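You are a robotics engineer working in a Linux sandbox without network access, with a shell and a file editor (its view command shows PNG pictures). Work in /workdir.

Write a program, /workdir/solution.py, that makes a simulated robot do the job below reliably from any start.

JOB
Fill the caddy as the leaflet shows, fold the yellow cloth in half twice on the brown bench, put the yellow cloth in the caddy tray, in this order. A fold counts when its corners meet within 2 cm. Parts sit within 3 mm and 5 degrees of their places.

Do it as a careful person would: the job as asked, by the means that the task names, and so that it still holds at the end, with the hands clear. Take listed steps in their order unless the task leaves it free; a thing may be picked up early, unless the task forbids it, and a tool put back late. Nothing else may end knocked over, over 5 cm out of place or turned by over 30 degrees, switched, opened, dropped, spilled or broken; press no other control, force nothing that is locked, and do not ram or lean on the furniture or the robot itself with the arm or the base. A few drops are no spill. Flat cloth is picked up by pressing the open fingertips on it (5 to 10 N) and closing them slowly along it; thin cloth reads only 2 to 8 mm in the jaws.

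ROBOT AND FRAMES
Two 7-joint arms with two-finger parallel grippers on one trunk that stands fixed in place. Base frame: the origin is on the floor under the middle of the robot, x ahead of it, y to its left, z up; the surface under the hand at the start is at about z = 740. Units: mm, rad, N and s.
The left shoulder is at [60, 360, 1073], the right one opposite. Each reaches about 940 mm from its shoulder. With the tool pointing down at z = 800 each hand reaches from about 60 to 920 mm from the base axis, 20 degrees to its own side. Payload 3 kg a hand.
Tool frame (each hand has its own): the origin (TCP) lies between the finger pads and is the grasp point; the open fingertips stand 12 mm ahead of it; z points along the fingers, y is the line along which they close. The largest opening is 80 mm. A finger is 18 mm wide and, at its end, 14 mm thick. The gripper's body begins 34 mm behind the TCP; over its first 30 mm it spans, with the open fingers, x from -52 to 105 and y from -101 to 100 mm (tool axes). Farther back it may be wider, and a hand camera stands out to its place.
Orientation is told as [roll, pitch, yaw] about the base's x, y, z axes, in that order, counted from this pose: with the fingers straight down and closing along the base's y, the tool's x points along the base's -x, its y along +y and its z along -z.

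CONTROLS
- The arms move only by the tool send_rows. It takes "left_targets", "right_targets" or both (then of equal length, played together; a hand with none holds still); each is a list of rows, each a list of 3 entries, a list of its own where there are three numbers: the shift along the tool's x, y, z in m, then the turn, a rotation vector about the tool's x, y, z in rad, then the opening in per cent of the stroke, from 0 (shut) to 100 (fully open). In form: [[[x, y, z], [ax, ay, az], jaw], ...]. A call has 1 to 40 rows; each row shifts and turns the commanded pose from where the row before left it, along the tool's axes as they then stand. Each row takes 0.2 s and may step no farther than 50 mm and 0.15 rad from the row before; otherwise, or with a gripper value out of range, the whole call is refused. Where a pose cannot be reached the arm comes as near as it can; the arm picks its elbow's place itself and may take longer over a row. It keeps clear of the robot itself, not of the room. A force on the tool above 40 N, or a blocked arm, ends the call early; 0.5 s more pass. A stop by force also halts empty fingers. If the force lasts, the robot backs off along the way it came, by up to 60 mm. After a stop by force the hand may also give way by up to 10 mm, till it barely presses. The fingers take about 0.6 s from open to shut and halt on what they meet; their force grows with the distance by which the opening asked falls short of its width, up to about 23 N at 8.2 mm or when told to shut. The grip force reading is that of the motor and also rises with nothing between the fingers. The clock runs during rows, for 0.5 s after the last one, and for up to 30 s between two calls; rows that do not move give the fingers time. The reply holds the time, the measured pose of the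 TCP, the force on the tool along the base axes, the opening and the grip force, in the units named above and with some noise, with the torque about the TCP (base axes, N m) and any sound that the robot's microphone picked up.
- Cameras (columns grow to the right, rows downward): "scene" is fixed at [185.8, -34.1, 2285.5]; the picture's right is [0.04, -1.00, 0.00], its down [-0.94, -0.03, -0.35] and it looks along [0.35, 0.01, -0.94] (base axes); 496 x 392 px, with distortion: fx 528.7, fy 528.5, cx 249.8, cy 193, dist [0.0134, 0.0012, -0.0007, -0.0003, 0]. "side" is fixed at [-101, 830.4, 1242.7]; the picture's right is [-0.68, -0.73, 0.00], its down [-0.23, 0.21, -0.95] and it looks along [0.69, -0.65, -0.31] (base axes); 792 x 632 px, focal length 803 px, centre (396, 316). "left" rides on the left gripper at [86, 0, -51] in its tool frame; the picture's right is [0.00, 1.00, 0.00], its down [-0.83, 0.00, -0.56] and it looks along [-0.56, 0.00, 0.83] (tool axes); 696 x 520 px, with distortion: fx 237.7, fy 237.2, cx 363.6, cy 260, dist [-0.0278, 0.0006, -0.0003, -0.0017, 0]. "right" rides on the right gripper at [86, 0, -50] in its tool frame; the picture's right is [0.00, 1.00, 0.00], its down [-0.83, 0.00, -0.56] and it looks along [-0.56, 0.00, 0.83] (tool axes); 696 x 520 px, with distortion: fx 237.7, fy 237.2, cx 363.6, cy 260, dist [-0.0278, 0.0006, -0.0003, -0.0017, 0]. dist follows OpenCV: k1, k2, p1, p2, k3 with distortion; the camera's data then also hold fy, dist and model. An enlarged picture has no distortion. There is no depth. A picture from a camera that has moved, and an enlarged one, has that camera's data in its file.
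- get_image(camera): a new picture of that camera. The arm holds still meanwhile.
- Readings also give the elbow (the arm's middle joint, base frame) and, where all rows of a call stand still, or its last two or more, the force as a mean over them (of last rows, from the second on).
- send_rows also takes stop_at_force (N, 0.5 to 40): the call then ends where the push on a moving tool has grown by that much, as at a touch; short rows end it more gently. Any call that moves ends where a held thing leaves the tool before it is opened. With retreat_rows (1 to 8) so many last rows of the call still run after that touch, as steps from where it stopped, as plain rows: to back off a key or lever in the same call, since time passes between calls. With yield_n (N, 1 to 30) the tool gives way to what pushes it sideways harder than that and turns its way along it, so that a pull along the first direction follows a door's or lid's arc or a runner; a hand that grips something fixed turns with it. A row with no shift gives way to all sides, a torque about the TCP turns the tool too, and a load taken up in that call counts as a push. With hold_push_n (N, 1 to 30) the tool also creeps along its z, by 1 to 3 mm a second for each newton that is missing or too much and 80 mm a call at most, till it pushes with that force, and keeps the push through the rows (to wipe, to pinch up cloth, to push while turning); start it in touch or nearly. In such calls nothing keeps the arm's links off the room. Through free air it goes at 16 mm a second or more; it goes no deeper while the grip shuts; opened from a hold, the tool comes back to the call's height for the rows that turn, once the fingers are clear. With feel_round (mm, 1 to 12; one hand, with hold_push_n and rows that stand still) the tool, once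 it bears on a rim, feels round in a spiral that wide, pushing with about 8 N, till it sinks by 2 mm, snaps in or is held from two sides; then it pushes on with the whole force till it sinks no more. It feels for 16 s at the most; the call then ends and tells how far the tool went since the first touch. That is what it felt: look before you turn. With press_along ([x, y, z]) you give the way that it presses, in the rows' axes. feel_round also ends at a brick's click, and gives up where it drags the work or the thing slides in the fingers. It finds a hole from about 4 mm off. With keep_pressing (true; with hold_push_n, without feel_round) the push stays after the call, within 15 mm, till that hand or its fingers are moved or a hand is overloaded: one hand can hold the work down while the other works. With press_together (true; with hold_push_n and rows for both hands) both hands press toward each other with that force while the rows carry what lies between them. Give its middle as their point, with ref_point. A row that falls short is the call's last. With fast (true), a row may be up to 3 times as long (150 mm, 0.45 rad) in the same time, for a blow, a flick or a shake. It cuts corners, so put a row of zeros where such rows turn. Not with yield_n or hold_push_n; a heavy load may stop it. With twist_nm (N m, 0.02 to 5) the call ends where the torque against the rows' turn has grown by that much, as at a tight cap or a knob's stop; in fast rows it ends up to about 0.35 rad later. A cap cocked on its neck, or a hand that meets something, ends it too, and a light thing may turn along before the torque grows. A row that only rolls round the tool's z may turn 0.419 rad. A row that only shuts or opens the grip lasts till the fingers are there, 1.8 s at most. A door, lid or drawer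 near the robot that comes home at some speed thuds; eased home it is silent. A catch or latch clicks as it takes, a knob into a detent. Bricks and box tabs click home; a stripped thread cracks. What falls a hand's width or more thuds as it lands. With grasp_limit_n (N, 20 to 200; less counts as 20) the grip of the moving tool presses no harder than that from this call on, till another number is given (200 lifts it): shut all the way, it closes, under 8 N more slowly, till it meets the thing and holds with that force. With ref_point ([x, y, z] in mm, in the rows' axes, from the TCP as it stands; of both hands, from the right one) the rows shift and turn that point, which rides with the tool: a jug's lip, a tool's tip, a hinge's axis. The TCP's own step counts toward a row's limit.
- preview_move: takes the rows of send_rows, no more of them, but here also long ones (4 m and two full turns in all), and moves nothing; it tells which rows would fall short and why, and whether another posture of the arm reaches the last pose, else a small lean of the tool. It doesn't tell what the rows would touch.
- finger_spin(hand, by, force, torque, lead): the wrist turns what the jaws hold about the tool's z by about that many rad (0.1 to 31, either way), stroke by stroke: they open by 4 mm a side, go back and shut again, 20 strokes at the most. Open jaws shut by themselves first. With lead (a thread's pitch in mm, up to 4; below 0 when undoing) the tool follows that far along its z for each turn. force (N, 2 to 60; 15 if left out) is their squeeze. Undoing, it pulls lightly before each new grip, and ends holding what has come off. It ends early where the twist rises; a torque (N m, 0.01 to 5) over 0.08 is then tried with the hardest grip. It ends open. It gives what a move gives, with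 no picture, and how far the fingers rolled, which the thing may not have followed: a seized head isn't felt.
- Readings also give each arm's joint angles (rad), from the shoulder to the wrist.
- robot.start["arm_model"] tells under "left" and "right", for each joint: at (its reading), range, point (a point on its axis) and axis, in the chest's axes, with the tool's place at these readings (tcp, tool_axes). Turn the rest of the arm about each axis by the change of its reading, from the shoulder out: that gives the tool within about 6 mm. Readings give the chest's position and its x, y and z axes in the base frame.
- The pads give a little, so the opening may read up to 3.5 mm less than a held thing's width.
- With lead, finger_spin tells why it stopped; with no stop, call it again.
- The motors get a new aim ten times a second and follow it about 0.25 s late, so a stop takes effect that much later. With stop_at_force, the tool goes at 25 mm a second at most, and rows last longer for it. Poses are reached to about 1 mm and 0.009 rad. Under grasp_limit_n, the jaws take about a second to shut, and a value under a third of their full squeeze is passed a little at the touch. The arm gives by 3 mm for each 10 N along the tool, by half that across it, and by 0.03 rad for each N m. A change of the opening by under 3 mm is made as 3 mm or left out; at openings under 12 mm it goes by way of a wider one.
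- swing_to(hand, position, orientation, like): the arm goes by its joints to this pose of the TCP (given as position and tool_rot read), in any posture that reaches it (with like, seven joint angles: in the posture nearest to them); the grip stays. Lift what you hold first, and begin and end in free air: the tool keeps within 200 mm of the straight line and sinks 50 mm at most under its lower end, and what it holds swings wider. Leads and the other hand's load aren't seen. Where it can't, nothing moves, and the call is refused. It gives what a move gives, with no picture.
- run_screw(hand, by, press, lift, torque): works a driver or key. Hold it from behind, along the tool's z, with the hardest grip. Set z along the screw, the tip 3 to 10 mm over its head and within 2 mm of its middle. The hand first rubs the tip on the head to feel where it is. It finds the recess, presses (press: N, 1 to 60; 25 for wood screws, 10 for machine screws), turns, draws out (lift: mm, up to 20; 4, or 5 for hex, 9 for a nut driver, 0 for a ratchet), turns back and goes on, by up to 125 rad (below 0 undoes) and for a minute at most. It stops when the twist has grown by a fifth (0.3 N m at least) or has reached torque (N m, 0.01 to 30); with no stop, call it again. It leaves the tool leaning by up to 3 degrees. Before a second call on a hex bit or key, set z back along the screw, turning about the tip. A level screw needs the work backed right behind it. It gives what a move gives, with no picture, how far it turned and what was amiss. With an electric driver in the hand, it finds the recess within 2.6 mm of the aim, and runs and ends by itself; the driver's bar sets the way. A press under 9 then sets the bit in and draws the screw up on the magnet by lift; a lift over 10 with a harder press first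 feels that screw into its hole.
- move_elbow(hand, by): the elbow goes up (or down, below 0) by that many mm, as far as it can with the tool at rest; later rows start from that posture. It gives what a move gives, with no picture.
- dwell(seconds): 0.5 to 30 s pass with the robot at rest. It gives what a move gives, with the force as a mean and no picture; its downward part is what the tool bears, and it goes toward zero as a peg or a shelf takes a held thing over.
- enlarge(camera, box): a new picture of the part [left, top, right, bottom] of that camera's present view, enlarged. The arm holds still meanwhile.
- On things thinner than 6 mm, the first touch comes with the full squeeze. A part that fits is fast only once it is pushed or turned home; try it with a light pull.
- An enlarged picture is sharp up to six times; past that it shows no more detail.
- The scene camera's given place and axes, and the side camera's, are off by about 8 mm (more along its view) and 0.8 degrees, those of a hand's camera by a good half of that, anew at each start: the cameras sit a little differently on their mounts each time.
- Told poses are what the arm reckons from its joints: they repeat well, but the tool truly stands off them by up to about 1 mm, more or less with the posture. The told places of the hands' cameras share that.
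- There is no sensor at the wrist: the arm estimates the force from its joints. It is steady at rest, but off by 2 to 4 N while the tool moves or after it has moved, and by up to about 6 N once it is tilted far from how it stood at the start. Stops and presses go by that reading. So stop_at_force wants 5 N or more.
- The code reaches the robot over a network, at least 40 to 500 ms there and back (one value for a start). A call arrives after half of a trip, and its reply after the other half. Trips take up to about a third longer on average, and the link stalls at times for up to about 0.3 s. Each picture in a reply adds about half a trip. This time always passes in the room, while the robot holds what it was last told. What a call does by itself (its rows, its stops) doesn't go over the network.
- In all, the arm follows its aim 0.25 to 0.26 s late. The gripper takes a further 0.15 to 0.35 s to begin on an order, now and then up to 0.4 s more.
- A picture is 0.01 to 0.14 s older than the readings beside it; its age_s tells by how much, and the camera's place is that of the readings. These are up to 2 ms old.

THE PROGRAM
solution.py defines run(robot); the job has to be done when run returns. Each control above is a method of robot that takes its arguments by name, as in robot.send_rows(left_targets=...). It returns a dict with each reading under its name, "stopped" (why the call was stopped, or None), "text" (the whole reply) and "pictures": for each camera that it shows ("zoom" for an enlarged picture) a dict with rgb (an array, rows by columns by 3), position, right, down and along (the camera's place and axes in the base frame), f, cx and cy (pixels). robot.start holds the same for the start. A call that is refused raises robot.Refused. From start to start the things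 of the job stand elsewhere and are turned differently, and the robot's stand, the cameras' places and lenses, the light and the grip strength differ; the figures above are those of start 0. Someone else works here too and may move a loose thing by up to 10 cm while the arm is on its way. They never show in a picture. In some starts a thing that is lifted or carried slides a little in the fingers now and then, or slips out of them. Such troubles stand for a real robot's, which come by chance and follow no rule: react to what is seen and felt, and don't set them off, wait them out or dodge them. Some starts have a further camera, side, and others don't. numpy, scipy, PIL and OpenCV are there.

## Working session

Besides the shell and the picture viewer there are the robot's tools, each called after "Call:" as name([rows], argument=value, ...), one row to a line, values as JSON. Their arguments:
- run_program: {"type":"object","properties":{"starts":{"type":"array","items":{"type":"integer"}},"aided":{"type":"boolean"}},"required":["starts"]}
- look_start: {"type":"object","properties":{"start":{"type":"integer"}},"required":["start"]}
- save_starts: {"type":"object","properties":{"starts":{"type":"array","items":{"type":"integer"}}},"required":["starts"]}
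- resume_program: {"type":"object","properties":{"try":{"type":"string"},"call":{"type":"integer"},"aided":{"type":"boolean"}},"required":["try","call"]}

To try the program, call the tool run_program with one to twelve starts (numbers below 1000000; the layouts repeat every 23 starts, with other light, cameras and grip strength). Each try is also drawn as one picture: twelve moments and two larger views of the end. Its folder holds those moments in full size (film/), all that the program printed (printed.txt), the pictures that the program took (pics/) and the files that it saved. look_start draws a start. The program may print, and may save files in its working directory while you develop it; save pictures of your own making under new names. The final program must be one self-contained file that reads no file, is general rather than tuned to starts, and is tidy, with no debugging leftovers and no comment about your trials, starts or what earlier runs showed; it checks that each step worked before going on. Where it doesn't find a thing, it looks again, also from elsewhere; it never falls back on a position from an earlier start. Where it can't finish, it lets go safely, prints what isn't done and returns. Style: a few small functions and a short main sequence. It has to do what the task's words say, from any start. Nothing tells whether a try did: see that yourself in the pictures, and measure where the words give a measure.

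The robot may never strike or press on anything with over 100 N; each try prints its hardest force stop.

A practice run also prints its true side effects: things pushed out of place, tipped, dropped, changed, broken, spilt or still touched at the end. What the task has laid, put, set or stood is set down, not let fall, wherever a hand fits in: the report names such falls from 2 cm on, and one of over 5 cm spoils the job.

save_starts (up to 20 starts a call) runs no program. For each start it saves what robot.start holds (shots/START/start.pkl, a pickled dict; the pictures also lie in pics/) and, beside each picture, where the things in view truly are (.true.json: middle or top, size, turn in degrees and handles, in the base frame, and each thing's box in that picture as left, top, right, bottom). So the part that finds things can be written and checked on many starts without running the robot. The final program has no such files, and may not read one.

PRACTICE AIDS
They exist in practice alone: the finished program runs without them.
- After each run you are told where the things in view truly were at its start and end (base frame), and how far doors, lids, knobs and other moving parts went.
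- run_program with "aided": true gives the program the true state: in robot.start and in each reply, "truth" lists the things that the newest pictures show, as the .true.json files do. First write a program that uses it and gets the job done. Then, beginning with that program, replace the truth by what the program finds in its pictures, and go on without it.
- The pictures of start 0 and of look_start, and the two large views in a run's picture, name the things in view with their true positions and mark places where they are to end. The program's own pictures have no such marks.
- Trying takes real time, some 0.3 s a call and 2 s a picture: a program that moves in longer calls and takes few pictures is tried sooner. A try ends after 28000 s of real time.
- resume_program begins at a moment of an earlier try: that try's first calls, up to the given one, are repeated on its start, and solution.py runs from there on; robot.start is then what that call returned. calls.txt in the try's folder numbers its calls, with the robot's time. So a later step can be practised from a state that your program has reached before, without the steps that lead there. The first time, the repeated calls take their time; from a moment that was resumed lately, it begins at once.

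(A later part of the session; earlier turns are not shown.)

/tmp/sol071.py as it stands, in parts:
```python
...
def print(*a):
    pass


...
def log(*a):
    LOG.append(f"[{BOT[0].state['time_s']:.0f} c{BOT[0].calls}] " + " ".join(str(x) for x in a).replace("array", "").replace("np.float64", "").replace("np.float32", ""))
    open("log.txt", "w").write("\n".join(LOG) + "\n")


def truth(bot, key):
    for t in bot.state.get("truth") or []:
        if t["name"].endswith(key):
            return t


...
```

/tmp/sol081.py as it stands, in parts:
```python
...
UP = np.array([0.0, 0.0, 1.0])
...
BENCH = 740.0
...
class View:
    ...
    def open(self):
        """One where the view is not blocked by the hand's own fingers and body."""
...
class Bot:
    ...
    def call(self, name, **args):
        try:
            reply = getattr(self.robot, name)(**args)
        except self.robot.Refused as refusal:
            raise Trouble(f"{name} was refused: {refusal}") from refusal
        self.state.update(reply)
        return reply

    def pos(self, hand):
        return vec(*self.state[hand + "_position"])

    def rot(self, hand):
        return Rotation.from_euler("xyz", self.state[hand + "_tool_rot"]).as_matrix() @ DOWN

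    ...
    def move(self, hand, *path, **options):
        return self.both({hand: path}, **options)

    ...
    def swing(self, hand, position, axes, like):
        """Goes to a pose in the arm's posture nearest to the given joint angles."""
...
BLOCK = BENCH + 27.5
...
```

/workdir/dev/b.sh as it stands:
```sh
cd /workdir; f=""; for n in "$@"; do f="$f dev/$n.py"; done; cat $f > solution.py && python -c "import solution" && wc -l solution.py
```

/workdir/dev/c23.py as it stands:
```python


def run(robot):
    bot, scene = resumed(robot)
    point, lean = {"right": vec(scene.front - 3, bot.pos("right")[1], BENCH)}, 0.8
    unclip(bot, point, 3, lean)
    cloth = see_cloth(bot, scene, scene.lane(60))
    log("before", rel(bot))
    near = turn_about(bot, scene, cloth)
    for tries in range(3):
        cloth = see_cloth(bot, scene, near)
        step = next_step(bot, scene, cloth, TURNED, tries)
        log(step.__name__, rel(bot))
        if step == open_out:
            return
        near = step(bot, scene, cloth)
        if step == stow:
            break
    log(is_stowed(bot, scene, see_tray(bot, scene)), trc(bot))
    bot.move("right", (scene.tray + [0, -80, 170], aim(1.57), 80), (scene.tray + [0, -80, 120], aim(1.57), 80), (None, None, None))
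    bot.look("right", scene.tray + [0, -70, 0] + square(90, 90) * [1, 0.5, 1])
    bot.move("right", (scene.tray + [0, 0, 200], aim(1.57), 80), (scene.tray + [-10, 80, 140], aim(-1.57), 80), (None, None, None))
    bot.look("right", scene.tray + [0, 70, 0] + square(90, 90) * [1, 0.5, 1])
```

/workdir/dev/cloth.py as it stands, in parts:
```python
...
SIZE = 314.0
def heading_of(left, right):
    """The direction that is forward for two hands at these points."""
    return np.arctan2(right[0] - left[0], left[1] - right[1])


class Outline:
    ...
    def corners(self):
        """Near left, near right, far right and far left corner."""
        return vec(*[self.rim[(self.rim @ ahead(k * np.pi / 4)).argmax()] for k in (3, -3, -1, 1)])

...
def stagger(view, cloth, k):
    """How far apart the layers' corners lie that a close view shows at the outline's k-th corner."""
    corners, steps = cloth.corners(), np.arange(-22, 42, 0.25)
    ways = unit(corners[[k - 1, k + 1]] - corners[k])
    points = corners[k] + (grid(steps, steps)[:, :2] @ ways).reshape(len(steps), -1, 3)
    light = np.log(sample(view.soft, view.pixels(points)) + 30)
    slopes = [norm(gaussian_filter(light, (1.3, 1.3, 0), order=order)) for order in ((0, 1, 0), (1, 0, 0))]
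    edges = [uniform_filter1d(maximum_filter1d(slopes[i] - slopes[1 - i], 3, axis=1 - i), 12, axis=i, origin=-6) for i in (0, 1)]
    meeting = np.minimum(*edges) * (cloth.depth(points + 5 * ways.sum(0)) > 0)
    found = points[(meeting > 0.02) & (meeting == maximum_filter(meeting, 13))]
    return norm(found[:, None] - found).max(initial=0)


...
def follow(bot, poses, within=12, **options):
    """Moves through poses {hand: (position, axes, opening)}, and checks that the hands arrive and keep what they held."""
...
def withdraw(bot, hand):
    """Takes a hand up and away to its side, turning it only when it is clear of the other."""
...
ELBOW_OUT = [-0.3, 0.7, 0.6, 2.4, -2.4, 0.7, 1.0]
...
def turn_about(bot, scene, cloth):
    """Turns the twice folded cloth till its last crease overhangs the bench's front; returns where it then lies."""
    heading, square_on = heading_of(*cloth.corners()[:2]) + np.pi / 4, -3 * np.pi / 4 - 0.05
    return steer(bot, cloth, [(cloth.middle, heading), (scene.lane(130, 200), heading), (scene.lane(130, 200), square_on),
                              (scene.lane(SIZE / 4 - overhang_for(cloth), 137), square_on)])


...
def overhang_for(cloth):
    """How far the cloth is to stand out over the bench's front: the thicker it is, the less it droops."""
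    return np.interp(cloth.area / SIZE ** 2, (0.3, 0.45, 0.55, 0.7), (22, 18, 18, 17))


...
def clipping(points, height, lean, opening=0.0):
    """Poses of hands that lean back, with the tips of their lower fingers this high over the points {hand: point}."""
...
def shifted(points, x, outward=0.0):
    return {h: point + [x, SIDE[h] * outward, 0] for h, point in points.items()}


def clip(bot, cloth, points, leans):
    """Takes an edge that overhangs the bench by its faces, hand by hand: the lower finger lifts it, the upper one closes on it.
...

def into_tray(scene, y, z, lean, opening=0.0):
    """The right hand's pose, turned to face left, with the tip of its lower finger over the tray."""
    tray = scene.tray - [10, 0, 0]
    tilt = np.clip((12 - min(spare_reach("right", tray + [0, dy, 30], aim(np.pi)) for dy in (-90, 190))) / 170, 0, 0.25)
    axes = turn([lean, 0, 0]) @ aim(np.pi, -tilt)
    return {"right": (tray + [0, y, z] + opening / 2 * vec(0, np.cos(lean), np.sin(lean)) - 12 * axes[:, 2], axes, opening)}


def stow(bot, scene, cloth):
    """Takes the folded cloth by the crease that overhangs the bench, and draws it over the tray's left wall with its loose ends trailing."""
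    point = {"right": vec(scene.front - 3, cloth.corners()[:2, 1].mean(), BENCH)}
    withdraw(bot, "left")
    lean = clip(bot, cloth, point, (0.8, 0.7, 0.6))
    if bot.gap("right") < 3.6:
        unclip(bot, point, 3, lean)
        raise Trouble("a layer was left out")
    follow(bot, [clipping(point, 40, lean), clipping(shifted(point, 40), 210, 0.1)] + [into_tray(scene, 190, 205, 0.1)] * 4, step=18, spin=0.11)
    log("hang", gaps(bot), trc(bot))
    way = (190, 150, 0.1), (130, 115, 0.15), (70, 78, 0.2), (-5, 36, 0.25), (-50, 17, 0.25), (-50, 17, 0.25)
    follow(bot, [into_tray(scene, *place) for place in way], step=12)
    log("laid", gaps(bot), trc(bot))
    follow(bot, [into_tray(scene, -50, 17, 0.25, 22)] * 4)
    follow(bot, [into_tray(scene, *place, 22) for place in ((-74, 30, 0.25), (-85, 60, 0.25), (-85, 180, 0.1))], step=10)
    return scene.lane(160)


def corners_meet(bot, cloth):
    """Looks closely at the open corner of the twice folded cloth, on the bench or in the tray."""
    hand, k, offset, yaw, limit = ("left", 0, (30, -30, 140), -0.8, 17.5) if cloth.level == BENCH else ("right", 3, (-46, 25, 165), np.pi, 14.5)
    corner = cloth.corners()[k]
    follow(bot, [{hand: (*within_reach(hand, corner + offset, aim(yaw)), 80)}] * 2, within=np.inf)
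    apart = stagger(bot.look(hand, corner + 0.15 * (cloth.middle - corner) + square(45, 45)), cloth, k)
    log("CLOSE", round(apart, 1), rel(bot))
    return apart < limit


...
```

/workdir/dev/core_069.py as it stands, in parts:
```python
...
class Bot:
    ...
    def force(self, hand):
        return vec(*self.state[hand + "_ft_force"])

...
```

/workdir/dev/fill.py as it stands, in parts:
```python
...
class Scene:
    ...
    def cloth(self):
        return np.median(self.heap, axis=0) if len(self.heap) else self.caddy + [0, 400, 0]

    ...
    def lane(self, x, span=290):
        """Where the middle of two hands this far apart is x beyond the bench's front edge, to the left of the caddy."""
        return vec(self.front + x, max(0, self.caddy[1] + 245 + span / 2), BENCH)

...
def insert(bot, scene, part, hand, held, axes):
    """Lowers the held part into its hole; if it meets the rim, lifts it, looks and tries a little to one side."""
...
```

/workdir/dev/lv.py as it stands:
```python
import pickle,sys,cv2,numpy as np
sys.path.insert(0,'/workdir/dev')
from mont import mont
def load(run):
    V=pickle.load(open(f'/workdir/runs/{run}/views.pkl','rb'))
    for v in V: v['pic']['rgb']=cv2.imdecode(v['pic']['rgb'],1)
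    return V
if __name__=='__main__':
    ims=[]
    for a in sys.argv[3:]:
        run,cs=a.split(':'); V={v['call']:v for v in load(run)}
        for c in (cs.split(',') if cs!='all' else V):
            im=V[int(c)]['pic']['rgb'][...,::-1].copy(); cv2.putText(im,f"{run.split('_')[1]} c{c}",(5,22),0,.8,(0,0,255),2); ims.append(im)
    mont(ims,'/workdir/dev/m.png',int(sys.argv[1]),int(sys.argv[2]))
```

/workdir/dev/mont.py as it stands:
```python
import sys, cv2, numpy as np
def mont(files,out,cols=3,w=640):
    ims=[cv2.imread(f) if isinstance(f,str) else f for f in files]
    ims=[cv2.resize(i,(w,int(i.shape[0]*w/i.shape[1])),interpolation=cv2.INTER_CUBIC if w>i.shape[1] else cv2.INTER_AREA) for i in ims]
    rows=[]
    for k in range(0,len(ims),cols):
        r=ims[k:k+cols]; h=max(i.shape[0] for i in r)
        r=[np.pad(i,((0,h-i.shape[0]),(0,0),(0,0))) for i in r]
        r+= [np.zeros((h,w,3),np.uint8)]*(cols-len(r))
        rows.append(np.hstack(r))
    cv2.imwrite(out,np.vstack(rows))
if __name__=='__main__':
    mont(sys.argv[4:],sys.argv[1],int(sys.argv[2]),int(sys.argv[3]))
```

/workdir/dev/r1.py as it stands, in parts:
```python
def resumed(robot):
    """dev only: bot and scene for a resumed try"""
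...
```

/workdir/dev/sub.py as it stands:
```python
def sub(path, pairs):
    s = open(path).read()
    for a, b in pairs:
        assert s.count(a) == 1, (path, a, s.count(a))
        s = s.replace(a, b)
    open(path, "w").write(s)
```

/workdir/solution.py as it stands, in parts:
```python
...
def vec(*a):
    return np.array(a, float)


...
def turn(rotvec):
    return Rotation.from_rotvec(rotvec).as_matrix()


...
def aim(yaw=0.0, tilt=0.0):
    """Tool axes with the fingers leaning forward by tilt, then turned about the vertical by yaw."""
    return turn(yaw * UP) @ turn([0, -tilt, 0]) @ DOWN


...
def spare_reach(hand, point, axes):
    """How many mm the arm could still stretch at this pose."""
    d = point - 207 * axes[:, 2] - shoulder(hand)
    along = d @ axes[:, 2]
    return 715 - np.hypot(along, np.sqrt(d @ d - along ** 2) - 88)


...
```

View /workdir/dev/m.png

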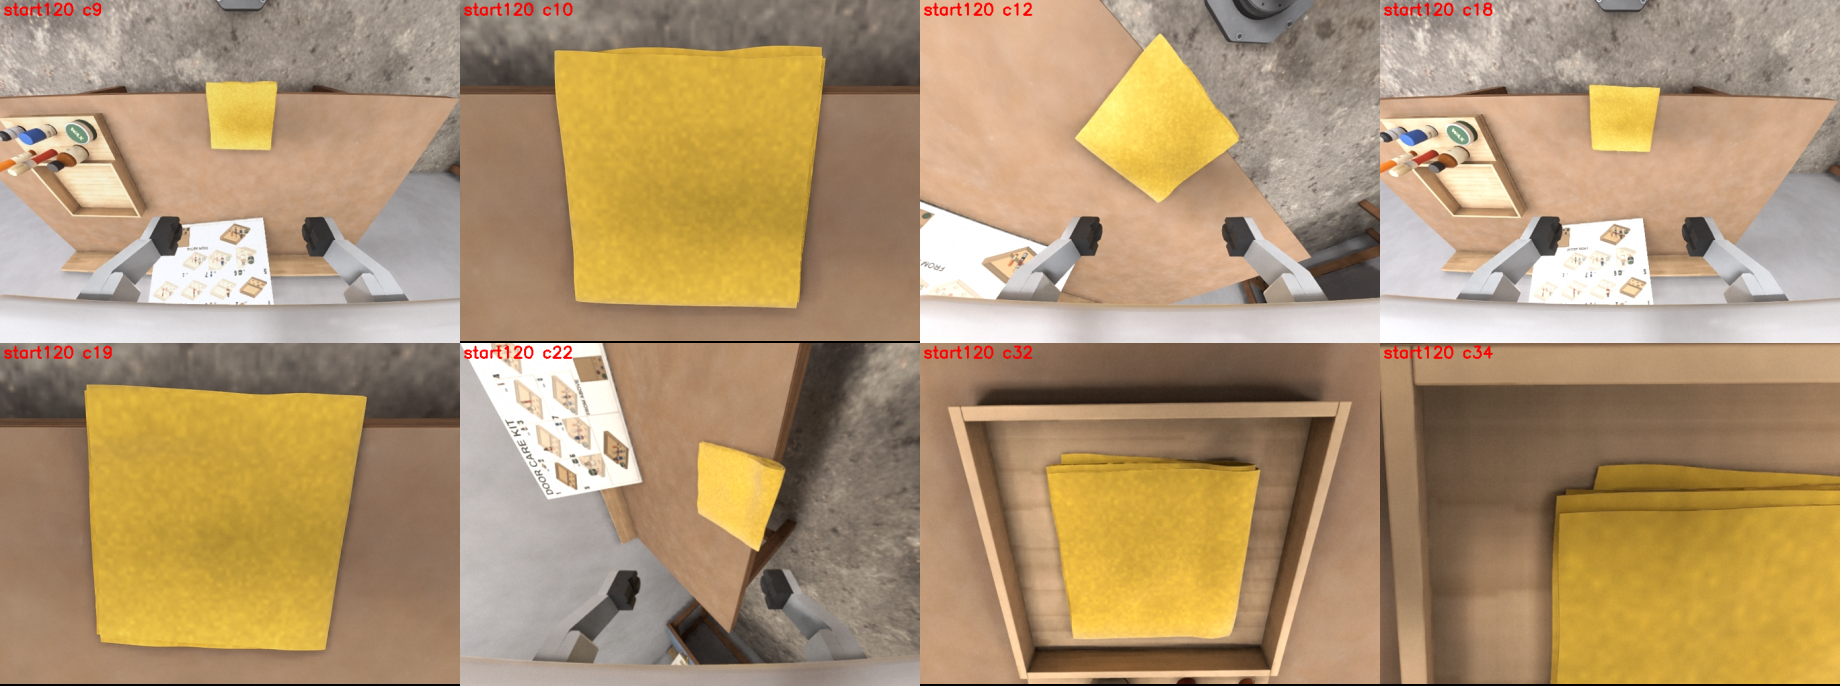

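```bash
cd /workdir; cp dev/cloth.py dev/cloth_083.py; cat > /tmp/p.py <<'E'
import sys; sys.path.insert(0,'/workdir/dev')
from sub import sub
sub('/workdir/dev/cloth.py', [
('corners[[k - 1, k + 1]]','corners[[k - 1, k - 3]]'),
('''till its last crease overhangs the bench's front''','''till its open side overhangs the bench's front'''),
('heading_of(*cloth.corners()[:2]) + np.pi / 4, -3 * np.pi / 4 - 0.05','heading_of(*cloth.corners()[:2]) - np.pi / 2, 0.0'),
('tray = scene.tray - [10, 0, 0]','tray = scene.tray + [20, 0, 0]'),
('/ 170, 0, 0.25)','/ 170, 0, 0.4)'),
('''Takes the folded cloth by the crease that overhangs the bench, and draws it over the tray's left wall with its loose ends trailing.''',
 '''Takes all layers of the folded cloth beside its open corner, and draws it over the tray's left wall.'''),
('cloth.corners()[:2, 1].mean(), BENCH)','cloth.corners()[1, 1] + 50, BENCH)'),
('("right", 3, (-46, 25, 165), np.pi, 14.5)','("right", 2, (25, 35, 165), 1.57, 14.5)'),
])
E
python /tmp/p.py; sh dev/b.sh core items fill cloth r1 m2 c23 dbg
```

```text
2053 solution.py
```

Call:
resume_program(try="072_start120", call=442, aided=true)

```text
start 120: the program ran to its end; ended at 1091 s after 47 calls; force stops 0; side effects: none; picture: runs/084_start120/film.png
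truly, at the start (base frame, mm): door oil bottle middle [827.0, 321.0, 790.0], turned 24.0 degrees; round wax brush middle [752.0, 149.0, 800.0], turned -89.0 degrees; touch-up pen middle [706.0, 103.0, 796.0], turned -119.0 degrees; small wax tin middle [887.0, 171.0, 761.0], turned 95.0 degrees; filler stick middle [674.0, -3.0, 779.0], turned 170.0 degrees; lock graphite puffer middle [660.0, 357.0, 788.0], turned -116.0 degrees; yellow cloth middle [824.0, -109.0, 764.0], its own corners [[766.0, -104.0, 743.0], [788.0, -231.0, 741.0], [801.0, -137.0, 808.0], [848.0, 11.0, 741.0]], 21% lying open; brown bench top [871.0, -150.0, 740.0], turned -90.0 degrees; caddy tray top [790.0, -470.0, 748.0], turned -90.0 degrees; plywood caddy middle [730.0, -470.0, 762.0], turned -90.0 degrees
truly, at the end (base frame, mm): door oil bottle middle [654.0, -430.0, 798.0], turned -43.0 degrees; round wax brush middle [655.0, -511.0, 808.0], turned 139.0 degrees; touch-up pen middle [655.0, -573.0, 804.0], turned -74.0 degrees; small wax tin middle [595.0, -385.0, 769.0], turned 22.0 degrees; filler stick middle [592.0, -475.0, 787.0], turned 137.0 degrees; lock graphite puffer middle [592.0, -556.0, 796.0], turned -147.0 degrees; yellow cloth middle [788.0, -480.0, 752.0], its own corners [[864.0, -554.0, 751.0], [859.0, -557.0, 751.0], [855.0, -557.0, 749.0], [859.0, -553.0, 754.0]], 27% lying open; brown bench top [871.0, -150.0, 740.0], turned -90.0 degrees; caddy tray top [790.0, -470.0, 748.0], turned -90.0 degrees; plywood caddy middle [730.0, -470.0, 762.0], turned -90.0 degrees; leaflet middle [1071.0, -111.0, 873.0], turned -81.0 degrees
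```

```bash
cd /workdir; cat runs/084_start120/log.txt | cut -c1-220; python dev/lv.py 4 460 084_start120:all
```

```text
[990 c6] UNWIND right [-2.17  0.93  1.98  2.35 -0.84  1.38  0.25]
[994 c7] UNWOUND right [-0.4  -0.28 -0.01  2.41 -0.    1.02 -0.41]
[999 c10] SEEN 0.26 True TRUE [[496, 76, 739], [501, 79, 739], [504, 78, 738], [500, 76, 745]] open 0.28 top 757.0
[999 c10] before HALF 4 MISS 8 [[496, 76, 739], [501, 79, 739], [504, 78, 738], [500, 76, 745]]
[1003 c12] still 0.9998619 601
[1019 c16] slid TRUE [[504, -78, 742], [501, -71, 741], [502, -67, 740], [505, -74, 745]] open 0.27 top 757.0
[1022 c19] SEEN 0.26 True TRUE [[504, -78, 742], [501, -71, 741], [502, -67, 740], [505, -74, 745]] open 0.27 top 757.0
[1022 c19] oblong [162.48 154.93 154.84 152.88] 1.037
[1022 c19] overhang 7.0 16.0
[1022 c19] slide_out HALF 4 MISS 11 [[504, -78, 742], [501, -71, 741], [502, -67, 740], [505, -74, 745]]
[1025 c21] still 1.0 588
[1033 c24] slid TRUE [[499, -85, 739], [496, -78, 735], [498, -74, 732], [499, -81, 742]] open 0.27 top 755.0
[1036 c27] SEEN 0.26 True TRUE [[499, -85, 739], [496, -78, 735], [498, -74, 732], [499, -81, 742]] open 0.27 top 755.0
[1036 c27] oblong [160.42 154.85 155.03 155.41] 1.037
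[1036 c27] overhang 21.8 22.0
[1036 c27] stow HALF 4 MISS 11 [[499, -85, 739], [496, -78, 735], [498, -74, 732], [499, -81, 742]]
[1045 c30] still 1.0 595
[1054 c34] posture right [-0.01  0.76  0.69  2.23 -2.23  0.92  0.89] [324.3, -309.0, 1258.1] [1.81 0.18 3.14]
[1054 c34] clipped 0.8 [80.1, 5.8] [([517. , -29.8])] TRUE [[500, -84, 760], [499, -77, 761], [503, -73, 756], [503, -79, 764]] open 0.27 top 766.0
[1062 c35] hang [80.1, 4.4] TRUE [[864, -281, 969], [859, -283, 970], [854, -287, 966], [855, -260, 970]] open 0.08 top 971.0
[1069 c36] laid [80.1, 4.4] TRUE [[862, -527, 789], [858, -530, 788], [853, -529, 783], [852, -503, 793]] open 0.23 top 793.0
[1077 c40] TRAY 0.254 [88.68 85.45] HALF 5 MISS 9 [[864, -554, 751], [859, -557, 751], [855, -557, 749], [859, -553, 754]]
[1081 c42] CLOSE 6.0 HALF 5 MISS 9 [[864, -554, 751], [859, -557, 751], [855, -557, 749], [859, -553, 754]]
[1081 c42] True TRUE [[864, -554, 751], [859, -557, 751], [855, -557, 749], [859, -553, 754]] open 0.27 top 762.0
[1090 c46] real 205
```

View /workdir/dev/m.png

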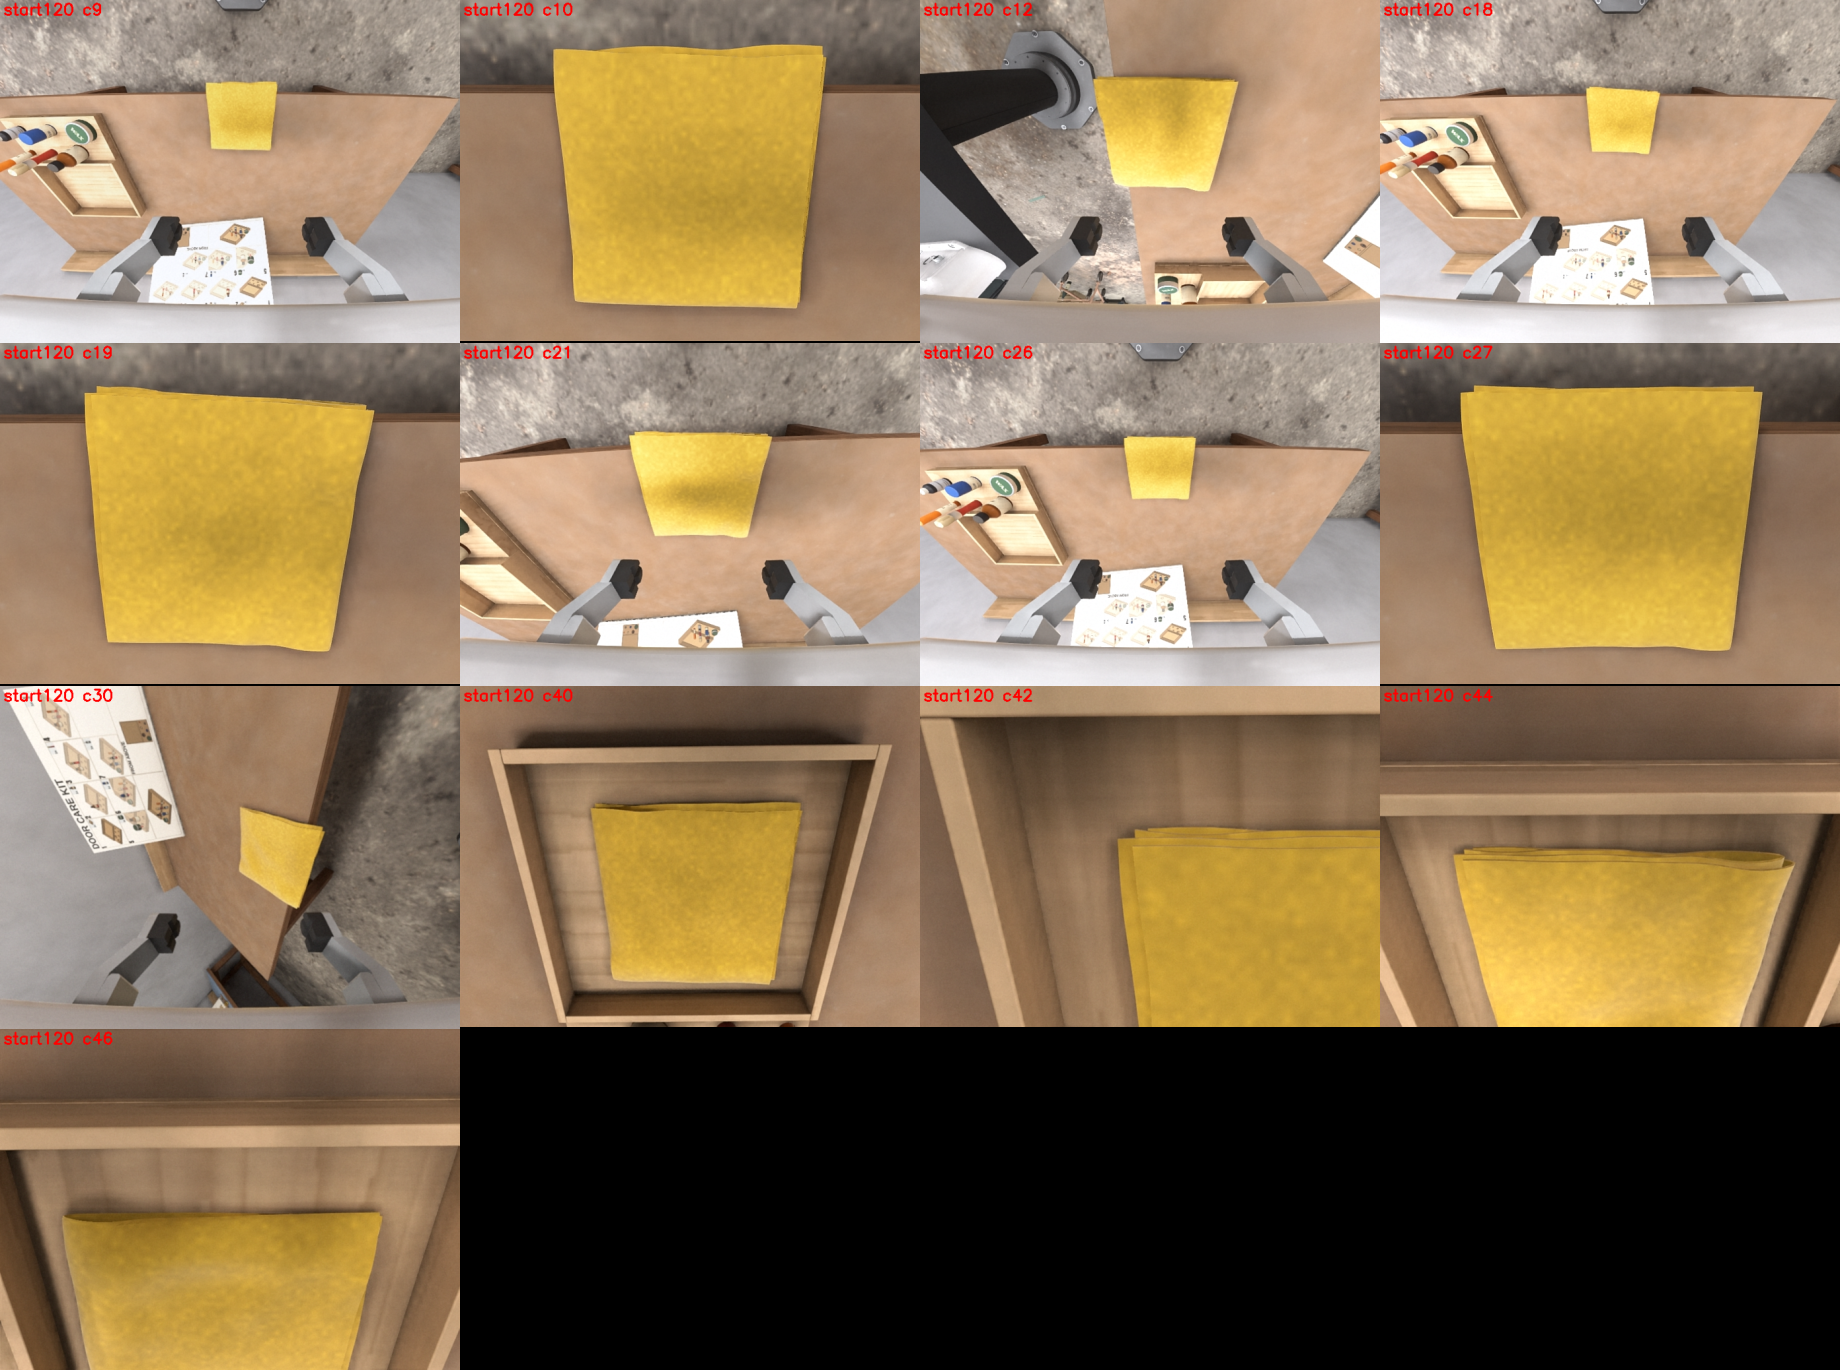

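```bash
cd /workdir; sed -n 1,65p dev/fill.py; grep -n "^HULL" -B3 -A8 dev/fill.py dev/items.py; cat > /tmp/r.py <<'E'
import sys; sys.path.insert(0,'/workdir')
from solution import *
from builtins import print
for cy in (-170,-270,-320,-470,-670):
    for dx in (8,14,20):
        tray=vec(790+dx,cy,748)
        out=[]
        for tilt in (0,0.1,0.2,0.3,0.4):
            sp=[]
            for y,z,lean in ((190,205,.1),(190,150,.1),(130,115,.15),(-50,17,.25),(-85,60,.25),(-85,180,.1)):
                axes = turn([lean, 0, 0]) @ aim(np.pi, -tilt)
                sp.append(round(spare_reach("right",tray+[0,y,z]-12*axes[:,2],axes)))
            out.append(sp)
        print(cy,dx,*out)
E
python /tmp/r.py
```

```text
# ---------------------------------------------------------------- what is where

PLAIN_POSTURE = [-0.4, -0.1, 0.0, 2.3, 0.0, 0.95, -0.4]


class Scene:
    """The last seen places: the parts' feet and axes, the caddy, the bench's front edge, and points on the cloth and the leaflet."""

    def __init__(self):
        self.poses, self.seated, self.empty_pinches = {}, [], []
        self.caddy, self.caddy_axes, self.front = None, LEVEL, None
        self.heap = self.leaflet = np.zeros((0, 3))
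        self.doubtful = self.caddy_lost = False

    @property
    def loose(self):
        return [part for part in PARTS if part not in self.seated]

    @property
    def cloth(self):
        return np.median(self.heap, axis=0) if len(self.heap) else self.caddy + [0, 400, 0]

    @property
    def tray(self):
        return self.caddy + self.caddy_axes @ vec(60, 0, SEAT - BLOCK)

    def over_tray(self, points, margin=0):
        return (np.abs((points - self.tray) @ self.caddy_axes)[..., :2] < vec(102, 117) + margin).all(-1)

    def lane(self, x, span=290):
        """Where the middle of two hands this far apart is x beyond the bench's front edge, to the left of the caddy."""
        return vec(self.front + x, max(0, self.caddy[1] + 245 + span / 2), BENCH)

    def hole(self, part):
        return self.caddy + self.caddy_axes @ part.hole

    def seat(self, part):
        return at(self.hole(part), SEAT)

    def caddy_balls(self):
        """Balls (x, y, z, radius) on the caddy's floor, its block and its tray's rim."""
        top = grid(np.linspace(-170, 170, 29), np.linspace(-125, 125, 22))
        block, inner = top[:, 0] < -55, (np.abs(top[:, :2] - (60, 0)) < (100, 115)).all(1)
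        points = np.vstack([top + (SEAT - BLOCK) * UP, top[block], top[~block & ~inner] + 17 * UP])
        return as_balls(self.caddy + points @ self.caddy_axes.T, 0)

    def part_balls(self, without=None):
        poses = {**self.poses, **{part: (self.seat(part), LEVEL) for part in self.seated}}
        return [part.balls(*pose) for part, pose in poses.items() if part is not without]

    def obstacles(self, without=None):
        """Balls that fill the parts and the clutter."""
        return np.vstack(self.part_balls(without) + [as_balls(self.heap, -6), as_balls(self.leaflet, -6)])

    def fixtures(self):
        """Balls that fill all but the cloth."""
        return np.vstack(self.part_balls() + [self.caddy_balls(), as_balls(self.leaflet, 0)])


def as_balls(points, radius):
    return np.column_stack([points, np.full(len(points), radius)])


dev/fill.py-238-# ---------------------------------------------------------------- choosing grips
dev/fill.py-239-
dev/fill.py-240-# Boxes round the gripper's body, its camera and the wrist, in tool axes with y mirrored, and the corners that may meet the bench.
dev/fill.py:241:HULL = vec(((-52, 0, -110), (40, 103, -34)), ((40, 0, -110), (105, 26, -38)), ((100, 0, -115), (130, 26, -66)), ((-56, 0, -270), (56, 56, -100)))
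dev/fill.py-242-KEEL = vec((-52, 0, -34), (105, 0, -38), (130, 0, -66))
dev/fill.py-243-TILTS = np.radians([0, 8, 15, 22, 28, 33, 37, 41, -12, -24, -34, -42])
dev/fill.py-244-
dev/fill.py-245-# A hand grips a part at a height along it with the tool's axes here, and brings its foot to goal with the axes there.
dev/fill.py-246-Plan = namedtuple("Plan", "merit hand height here goal there")
dev/fill.py-247-
dev/fill.py-248-
dev/fill.py-249-def clearance(position, axes, boxes, balls):
-170 8 [-23, -18, 11, 53, 61, 56] [-4, 1, 30, 72, 81, 78] [15, 19, 48, 89, 100, 100] [33, 36, 65, 105, 117, 119] [49, 51, 79, 117, 131, 137]
-170 14 [-29, -24, 5, 47, 55, 50] [-9, -5, 25, 66, 75, 73] [10, 14, 43, 83, 94, 94] [28, 30, 59, 99, 111, 113] [44, 46, 74, 112, 125, 131]
-170 20 [-34, -29, 0, 41, 49, 45] [-14, -10, 19, 60, 69, 67] [5, 8, 37, 78, 88, 88] [22, 25, 54, 93, 105, 107] [39, 40, 68, 106, 119, 125]
-270 8 [15, 20, 42, 58, 61, 61] [36, 40, 62, 78, 82, 83] [56, 59, 81, 96, 101, 104] [74, 77, 98, 112, 118, 124] [92, 93, 114, 125, 134, 143]
-270 14 [9, 14, 36, 52, 55, 55] [30, 35, 56, 72, 76, 77] [50, 54, 75, 90, 95, 98] [69, 72, 92, 106, 112, 118] [86, 88, 108, 119, 128, 137]
-270 20 [3, 9, 30, 46, 49, 49] [24, 29, 50, 66, 70, 71] [44, 48, 69, 84, 89, 92] [63, 66, 87, 100, 107, 112] [80, 82, 102, 114, 122, 131]
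-320 8 [29, 35, 52, 56, 56, 58] [51, 56, 73, 75, 77, 80] [71, 75, 92, 94, 96, 102] [91, 94, 110, 110, 114, 122] [108, 110, 126, 124, 129, 140]
-320 14 [24, 29, 46, 50, 51, 52] [45, 50, 67, 69, 71, 74] [66, 70, 87, 88, 90, 96] [85, 88, 104, 104, 108, 116] [103, 104, 120, 118, 123, 134]
-320 20 [18, 23, 40, 44, 45, 46] [40, 44, 61, 64, 65, 68] [60, 64, 81, 82, 85, 90] [79, 82, 98, 98, 102, 110] [97, 99, 114, 112, 118, 128]
-470 8 [56, 61, 65, 28, 22, 30] [78, 83, 86, 48, 43, 51] [100, 104, 107, 67, 62, 72] [120, 123, 125, 83, 79, 92] [139, 140, 142, 98, 95, 110]
-470 14 [50, 55, 59, 23, 17, 24] [72, 77, 80, 43, 37, 46] [94, 98, 101, 61, 56, 66] [114, 117, 119, 78, 74, 86] [133, 134, 136, 92, 90, 104]
-470 20 [44, 49, 53, 17, 11, 18] [66, 71, 74, 37, 31, 40] [88, 92, 95, 55, 50, 61] [108, 111, 113, 72, 68, 80] [127, 128, 130, 87, 84, 98]
-670 8 [44, 50, 35, -49, -63, -49] [66, 72, 56, -30, -44, -29] [88, 92, 76, -13, -26, -10] [108, 112, 94, 4, -9, 8] [127, 129, 111, 18, 6, 25]
-670 14 [38, 44, 29, -54, -68, -54] [61, 66, 50, -35, -49, -34] [82, 87, 70, -18, -31, -15] [103, 106, 89, -1, -14, 3] [122, 124, 105, 13, 1, 20]
-670 20 [32, 38, 23, -59, -73, -59] [55, 60, 44, -40, -54, -39] [76, 81, 64, -23, -36, -20] [97, 100, 83, -7, -19, -2] [116, 118, 100, 8, -4, 15]
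```

```bash
cd /workdir; cat > /tmp/p.py <<'E'
import sys; sys.path.insert(0,'/workdir/dev')
from sub import sub
s=open('/workdir/dev/cloth.py').read()
a=s.index('def into_tray'); b=s.index('def stow')
s=s[:a]+'''def into_tray(scene, y, z, lean, opening=0.0):
    """The right hand's pose, turned to face left and tilted as far as its reach needs, with the tip of its lower finger over the tray."""
    tip = scene.tray + [13, y, z]
    tilt = np.clip((8 - spare_reach("right", tip, turn([lean, 0, 0]) @ aim(np.pi))) / 200, 0, 0.36)
    lean *= 1 - tilt
    axes = turn([lean, 0, 0]) @ aim(np.pi, -tilt)
    return {"right": (tip + 12 * tilt * UP + opening / 2 * vec(0, np.cos(lean), np.sin(lean)) - 12 * axes[:, 2], axes, opening)}


'''+s[b:]
open('/workdir/dev/cloth.py','w').write(s)
sub('/workdir/dev/cloth.py', [
('heading_of(*cloth.corners()[:2]) - np.pi / 2, 0.0','heading_of(*cloth.corners()[:2]) - np.pi / 2, 0.05'),
('scene.lane(SIZE / 4 - overhang_for(cloth), 137)','scene.lane(72 - overhang_for(cloth), 137)'),
('cloth.corners()[1, 1] + 50, BENCH)','cloth.corners()[1, 1] + 47, BENCH)'),
])
s=open('/workdir/dev/c23.py').read()
s=s.replace("def run(robot):",'''_into_tray = into_tray


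def into_tray(scene, *a):
    scene.caddy = scene.caddy - [0, 200, 0]
    p, axes, o = _into_tray(scene, *a)["right"]
    scene.caddy = scene.caddy + [0, 200, 0]
    log("spare", round(spare_reach("right", p, axes)), axes[:, 2])
    return {"right": (p + [0, 200, 0], axes, o)}


def run(robot):''')
s=s[:s.index('    bot.move("right", (scene.tray + [0, 0, 200]')]
open('/workdir/dev/c24.py','w').write(s)
E
python /tmp/p.py; sh dev/b.sh core items fill cloth r1 m2 c24 dbg
```

```text
2063 solution.py
```

Call:
resume_program(try="072_start120", call=442, aided=true)

```text
start 120: the program ran to its end; ended at 1072 s after 37 calls; force stops 0; side effects: none; picture: runs/085_start120/film.png
truly, at the start (base frame, mm): door oil bottle middle [827.0, 321.0, 790.0], turned 24.0 degrees; round wax brush middle [752.0, 149.0, 800.0], turned -89.0 degrees; touch-up pen middle [706.0, 103.0, 796.0], turned -119.0 degrees; small wax tin middle [887.0, 171.0, 761.0], turned 95.0 degrees; filler stick middle [674.0, -3.0, 779.0], turned 170.0 degrees; lock graphite puffer middle [660.0, 357.0, 788.0], turned -116.0 degrees; yellow cloth middle [824.0, -109.0, 764.0], its own corners [[766.0, -104.0, 743.0], [788.0, -231.0, 741.0], [801.0, -137.0, 808.0], [848.0, 11.0, 741.0]], 21% lying open; brown bench top [871.0, -150.0, 740.0], turned -90.0 degrees; caddy tray top [790.0, -470.0, 748.0], turned -90.0 degrees; plywood caddy middle [730.0, -470.0, 762.0], turned -90.0 degrees
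truly, at the end (base frame, mm): door oil bottle middle [654.0, -430.0, 798.0], turned -43.0 degrees; round wax brush middle [655.0, -511.0, 808.0], turned 139.0 degrees; touch-up pen middle [655.0, -573.0, 804.0], turned -74.0 degrees; small wax tin middle [595.0, -385.0, 769.0], turned 22.0 degrees; filler stick middle [592.0, -475.0, 787.0], turned 137.0 degrees; lock graphite puffer middle [592.0, -556.0, 796.0], turned -147.0 degrees; yellow cloth middle [789.0, -478.0, 752.0], its own corners [[854.0, -561.0, 751.0], [848.0, -564.0, 751.0], [844.0, -563.0, 749.0], [847.0, -559.0, 754.0]], 27% lying open; brown bench top [871.0, -150.0, 740.0], turned -90.0 degrees; caddy tray top [790.0, -470.0, 748.0], turned -90.0 degrees; plywood caddy middle [730.0, -470.0, 762.0], turned -90.0 degrees
```

```bash
cd /workdir; cat runs/085_start120/log.txt | cut -c1-200 | uniq; python dev/lv.py 5 360 085_start120:all
```

```text
[990 c6] UNWIND right [-2.17  0.92  1.98  2.35 -0.84  1.36  0.24]
[995 c7] UNWOUND right [-0.4  -0.29 -0.01  2.41 -0.01  1.01 -0.41]
[999 c10] SEEN 0.26 True TRUE [[496, 76, 738], [501, 79, 739], [504, 78, 737], [499, 76, 745]] open 0.28 top 757.0
[999 c10] before HALF 3 MISS 8 [[496, 76, 738], [501, 79, 739], [504, 78, 737], [499, 76, 745]]
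[1004 c12] still 0.99875623 603
[1020 c16] slid TRUE [[503, -83, 740], [499, -76, 737], [500, -72, 736], [503, -79, 744]] open 0.27 top 756.0
[1022 c19] SEEN 0.26 True TRUE [[503, -83, 740], [499, -76, 737], [500, -72, 736], [503, -79, 744]] open 0.27 top 756.0
[1022 c19] oblong [160.4  154.39 153.2  154.69] 1.042
[1022 c19] overhang 17.2 18.2
[1022 c19] stow HALF 4 MISS 11 [[503, -83, 740], [499, -76, 737], [500, -72, 736], [503, -79, 744]]
[1032 c22] still 1.0 592
[1042 c26] posture right [-0.    0.76  0.68  2.23 -2.22  0.9   0.89] [324.1, -308.9, 1258.0] [1.31 0.35 1.74]
[1042 c26] clipped 0.8 [80.1, 5.4] [([517. , -30.7])] TRUE [[500, -81, 758], [497, -74, 755], [498, -70, 752], [503, -77, 762]] open 0.27 top 763.0
[1042 c26] spare 39 [ 0.   0.1 -1. ]
[1049 c27] hang [80.1, 4.4] TRUE [[853, -284, 970], [848, -287, 970], [844, -289, 969], [848, -277, 971]] open 0.08 top 971.0
[1049 c27] spare 45 [ 0.   0.1 -1. ]
[1049 c27] spare 30 [ 0.    0.15 -0.99]
[1049 c27] spare 8 [ 0.    0.2  -0.98]
[1049 c27] spare 10 [ 0.19  0.2  -0.96]
[1049 c27] spare 8 [ 0.3   0.16 -0.94]
[1056 c28] laid [80.1, 4.4] TRUE [[845, -528, 805], [840, -530, 802], [836, -532, 800], [839, -520, 804]] open 0.24 top 805.0
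[1056 c28] spare 13 [ 0.3   0.16 -0.94]
[1058 c29] spare 13 [ 0.35  0.15 -0.93]
[1058 c29] spare 11 [ 0.35  0.15 -0.92]
[1058 c29] spare 12 [ 0.29  0.07 -0.95]
[1065 c32] TRAY 0.253 [97.32 90.62] HALF 7 MISS 10 [[854, -561, 751], [848, -564, 751], [844, -563, 749], [847, -559, 754]]
[1068 c34] CLOSE 7.4 HALF 7 MISS 10 [[854, -561, 751], [848, -564, 751], [844, -563, 749], [847, -559, 754]]
[1068 c34] True TRUE [[854, -561, 751], [848, -564, 751], [844, -563, 749], [847, -559, 754]] open 0.27 top 766.0
[1071 c36] real 226
```

View /workdir/dev/m.png

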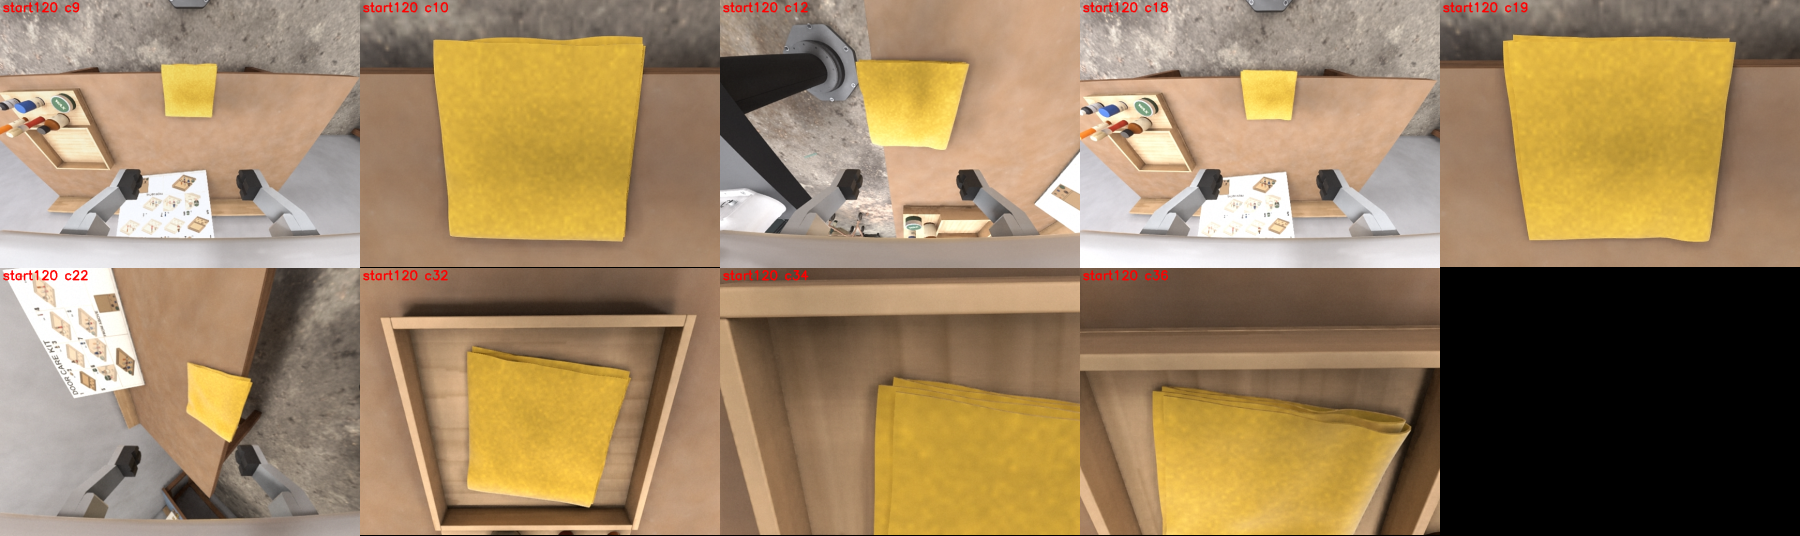

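```bash
cd /workdir; cat > /tmp/p.py <<'E'
import sys; sys.path.insert(0,'/workdir/dev')
from sub import sub
sub('/workdir/dev/cloth.py', [
('''    lean *= 1 - tilt
    axes = turn([lean, 0, 0]) @ aim(np.pi, -tilt)
    return {"right": (tip + 12 * tilt * UP + opening / 2 * vec(0, np.cos(lean), np.sin(lean)) - 12 * axes[:, 2], axes, opening)}
''','''    axes = turn([lean * (1 - tilt), 0, 0]) @ aim(np.pi, -tilt) @ turn(-0.8 * tilt * UP)
    return {"right": (tip + 12 * tilt * UP - axes @ vec(0, opening / 2, 12), axes, opening)}
'''),
])
E
python /tmp/p.py; cat > dev/c25.py <<'E'


def run(robot):
    bot, scene = resumed(robot)
    bot.call("get_image", camera="scene")
    scene.caddy = vec(730, truth(bot, "plywood caddy")["centre"][1], BLOCK)
    point = {"right": vec(scene.front - 3, scene.lane(0, 137)[1] - 30, BENCH)}
    withdraw(bot, "left")
    position, axes, _ = clipping(shifted(point, -60), 150, 0.8, 64)["right"]
    bot.swing("right", position + [0, -50, 0], axes, ELBOW_OUT)
    follow(bot, [clipping(shifted(point, -30), 60, 0.8), clipping(shifted(point, 40), 210, 0.1)] + [into_tray(scene, 190, 205, 0.1)] * 4, step=18, spin=0.11)
    for place in (190, 150, 0.1), (130, 115, 0.15), (70, 78, 0.2), (-5, 36, 0.25), (-50, 17, 0.25), (-50, 17, 0.25, 22), (-74, 30, 0.25, 22), (-85, 60, 0.25, 22), (-85, 180, 0.1, 22):
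        pose = into_tray(scene, *place)
        follow(bot, [pose] * 3, step=12, within=np.inf)
        log(place, bot.pos("right") - pose["right"][0], round(Rotation.from_matrix(bot.rot("right").T @ pose["right"][1]).magnitude(), 3), vec(*bot.state["right_joint angles"]), bot.force("right"))
        if place == (-50, 17, 0.25):
            bot.call("enlarge", camera="scene", box=[0, 0, 496, 392])
    log([j["range"] for j in robot.start["arm_model"]["right"]["joints"]] if "joints" in robot.start["arm_model"]["right"] else robot.start["arm_model"]["right"])
E
sh dev/b.sh core items fill cloth r1 m2 c25 dbg
```

```text
2048 solution.py
```

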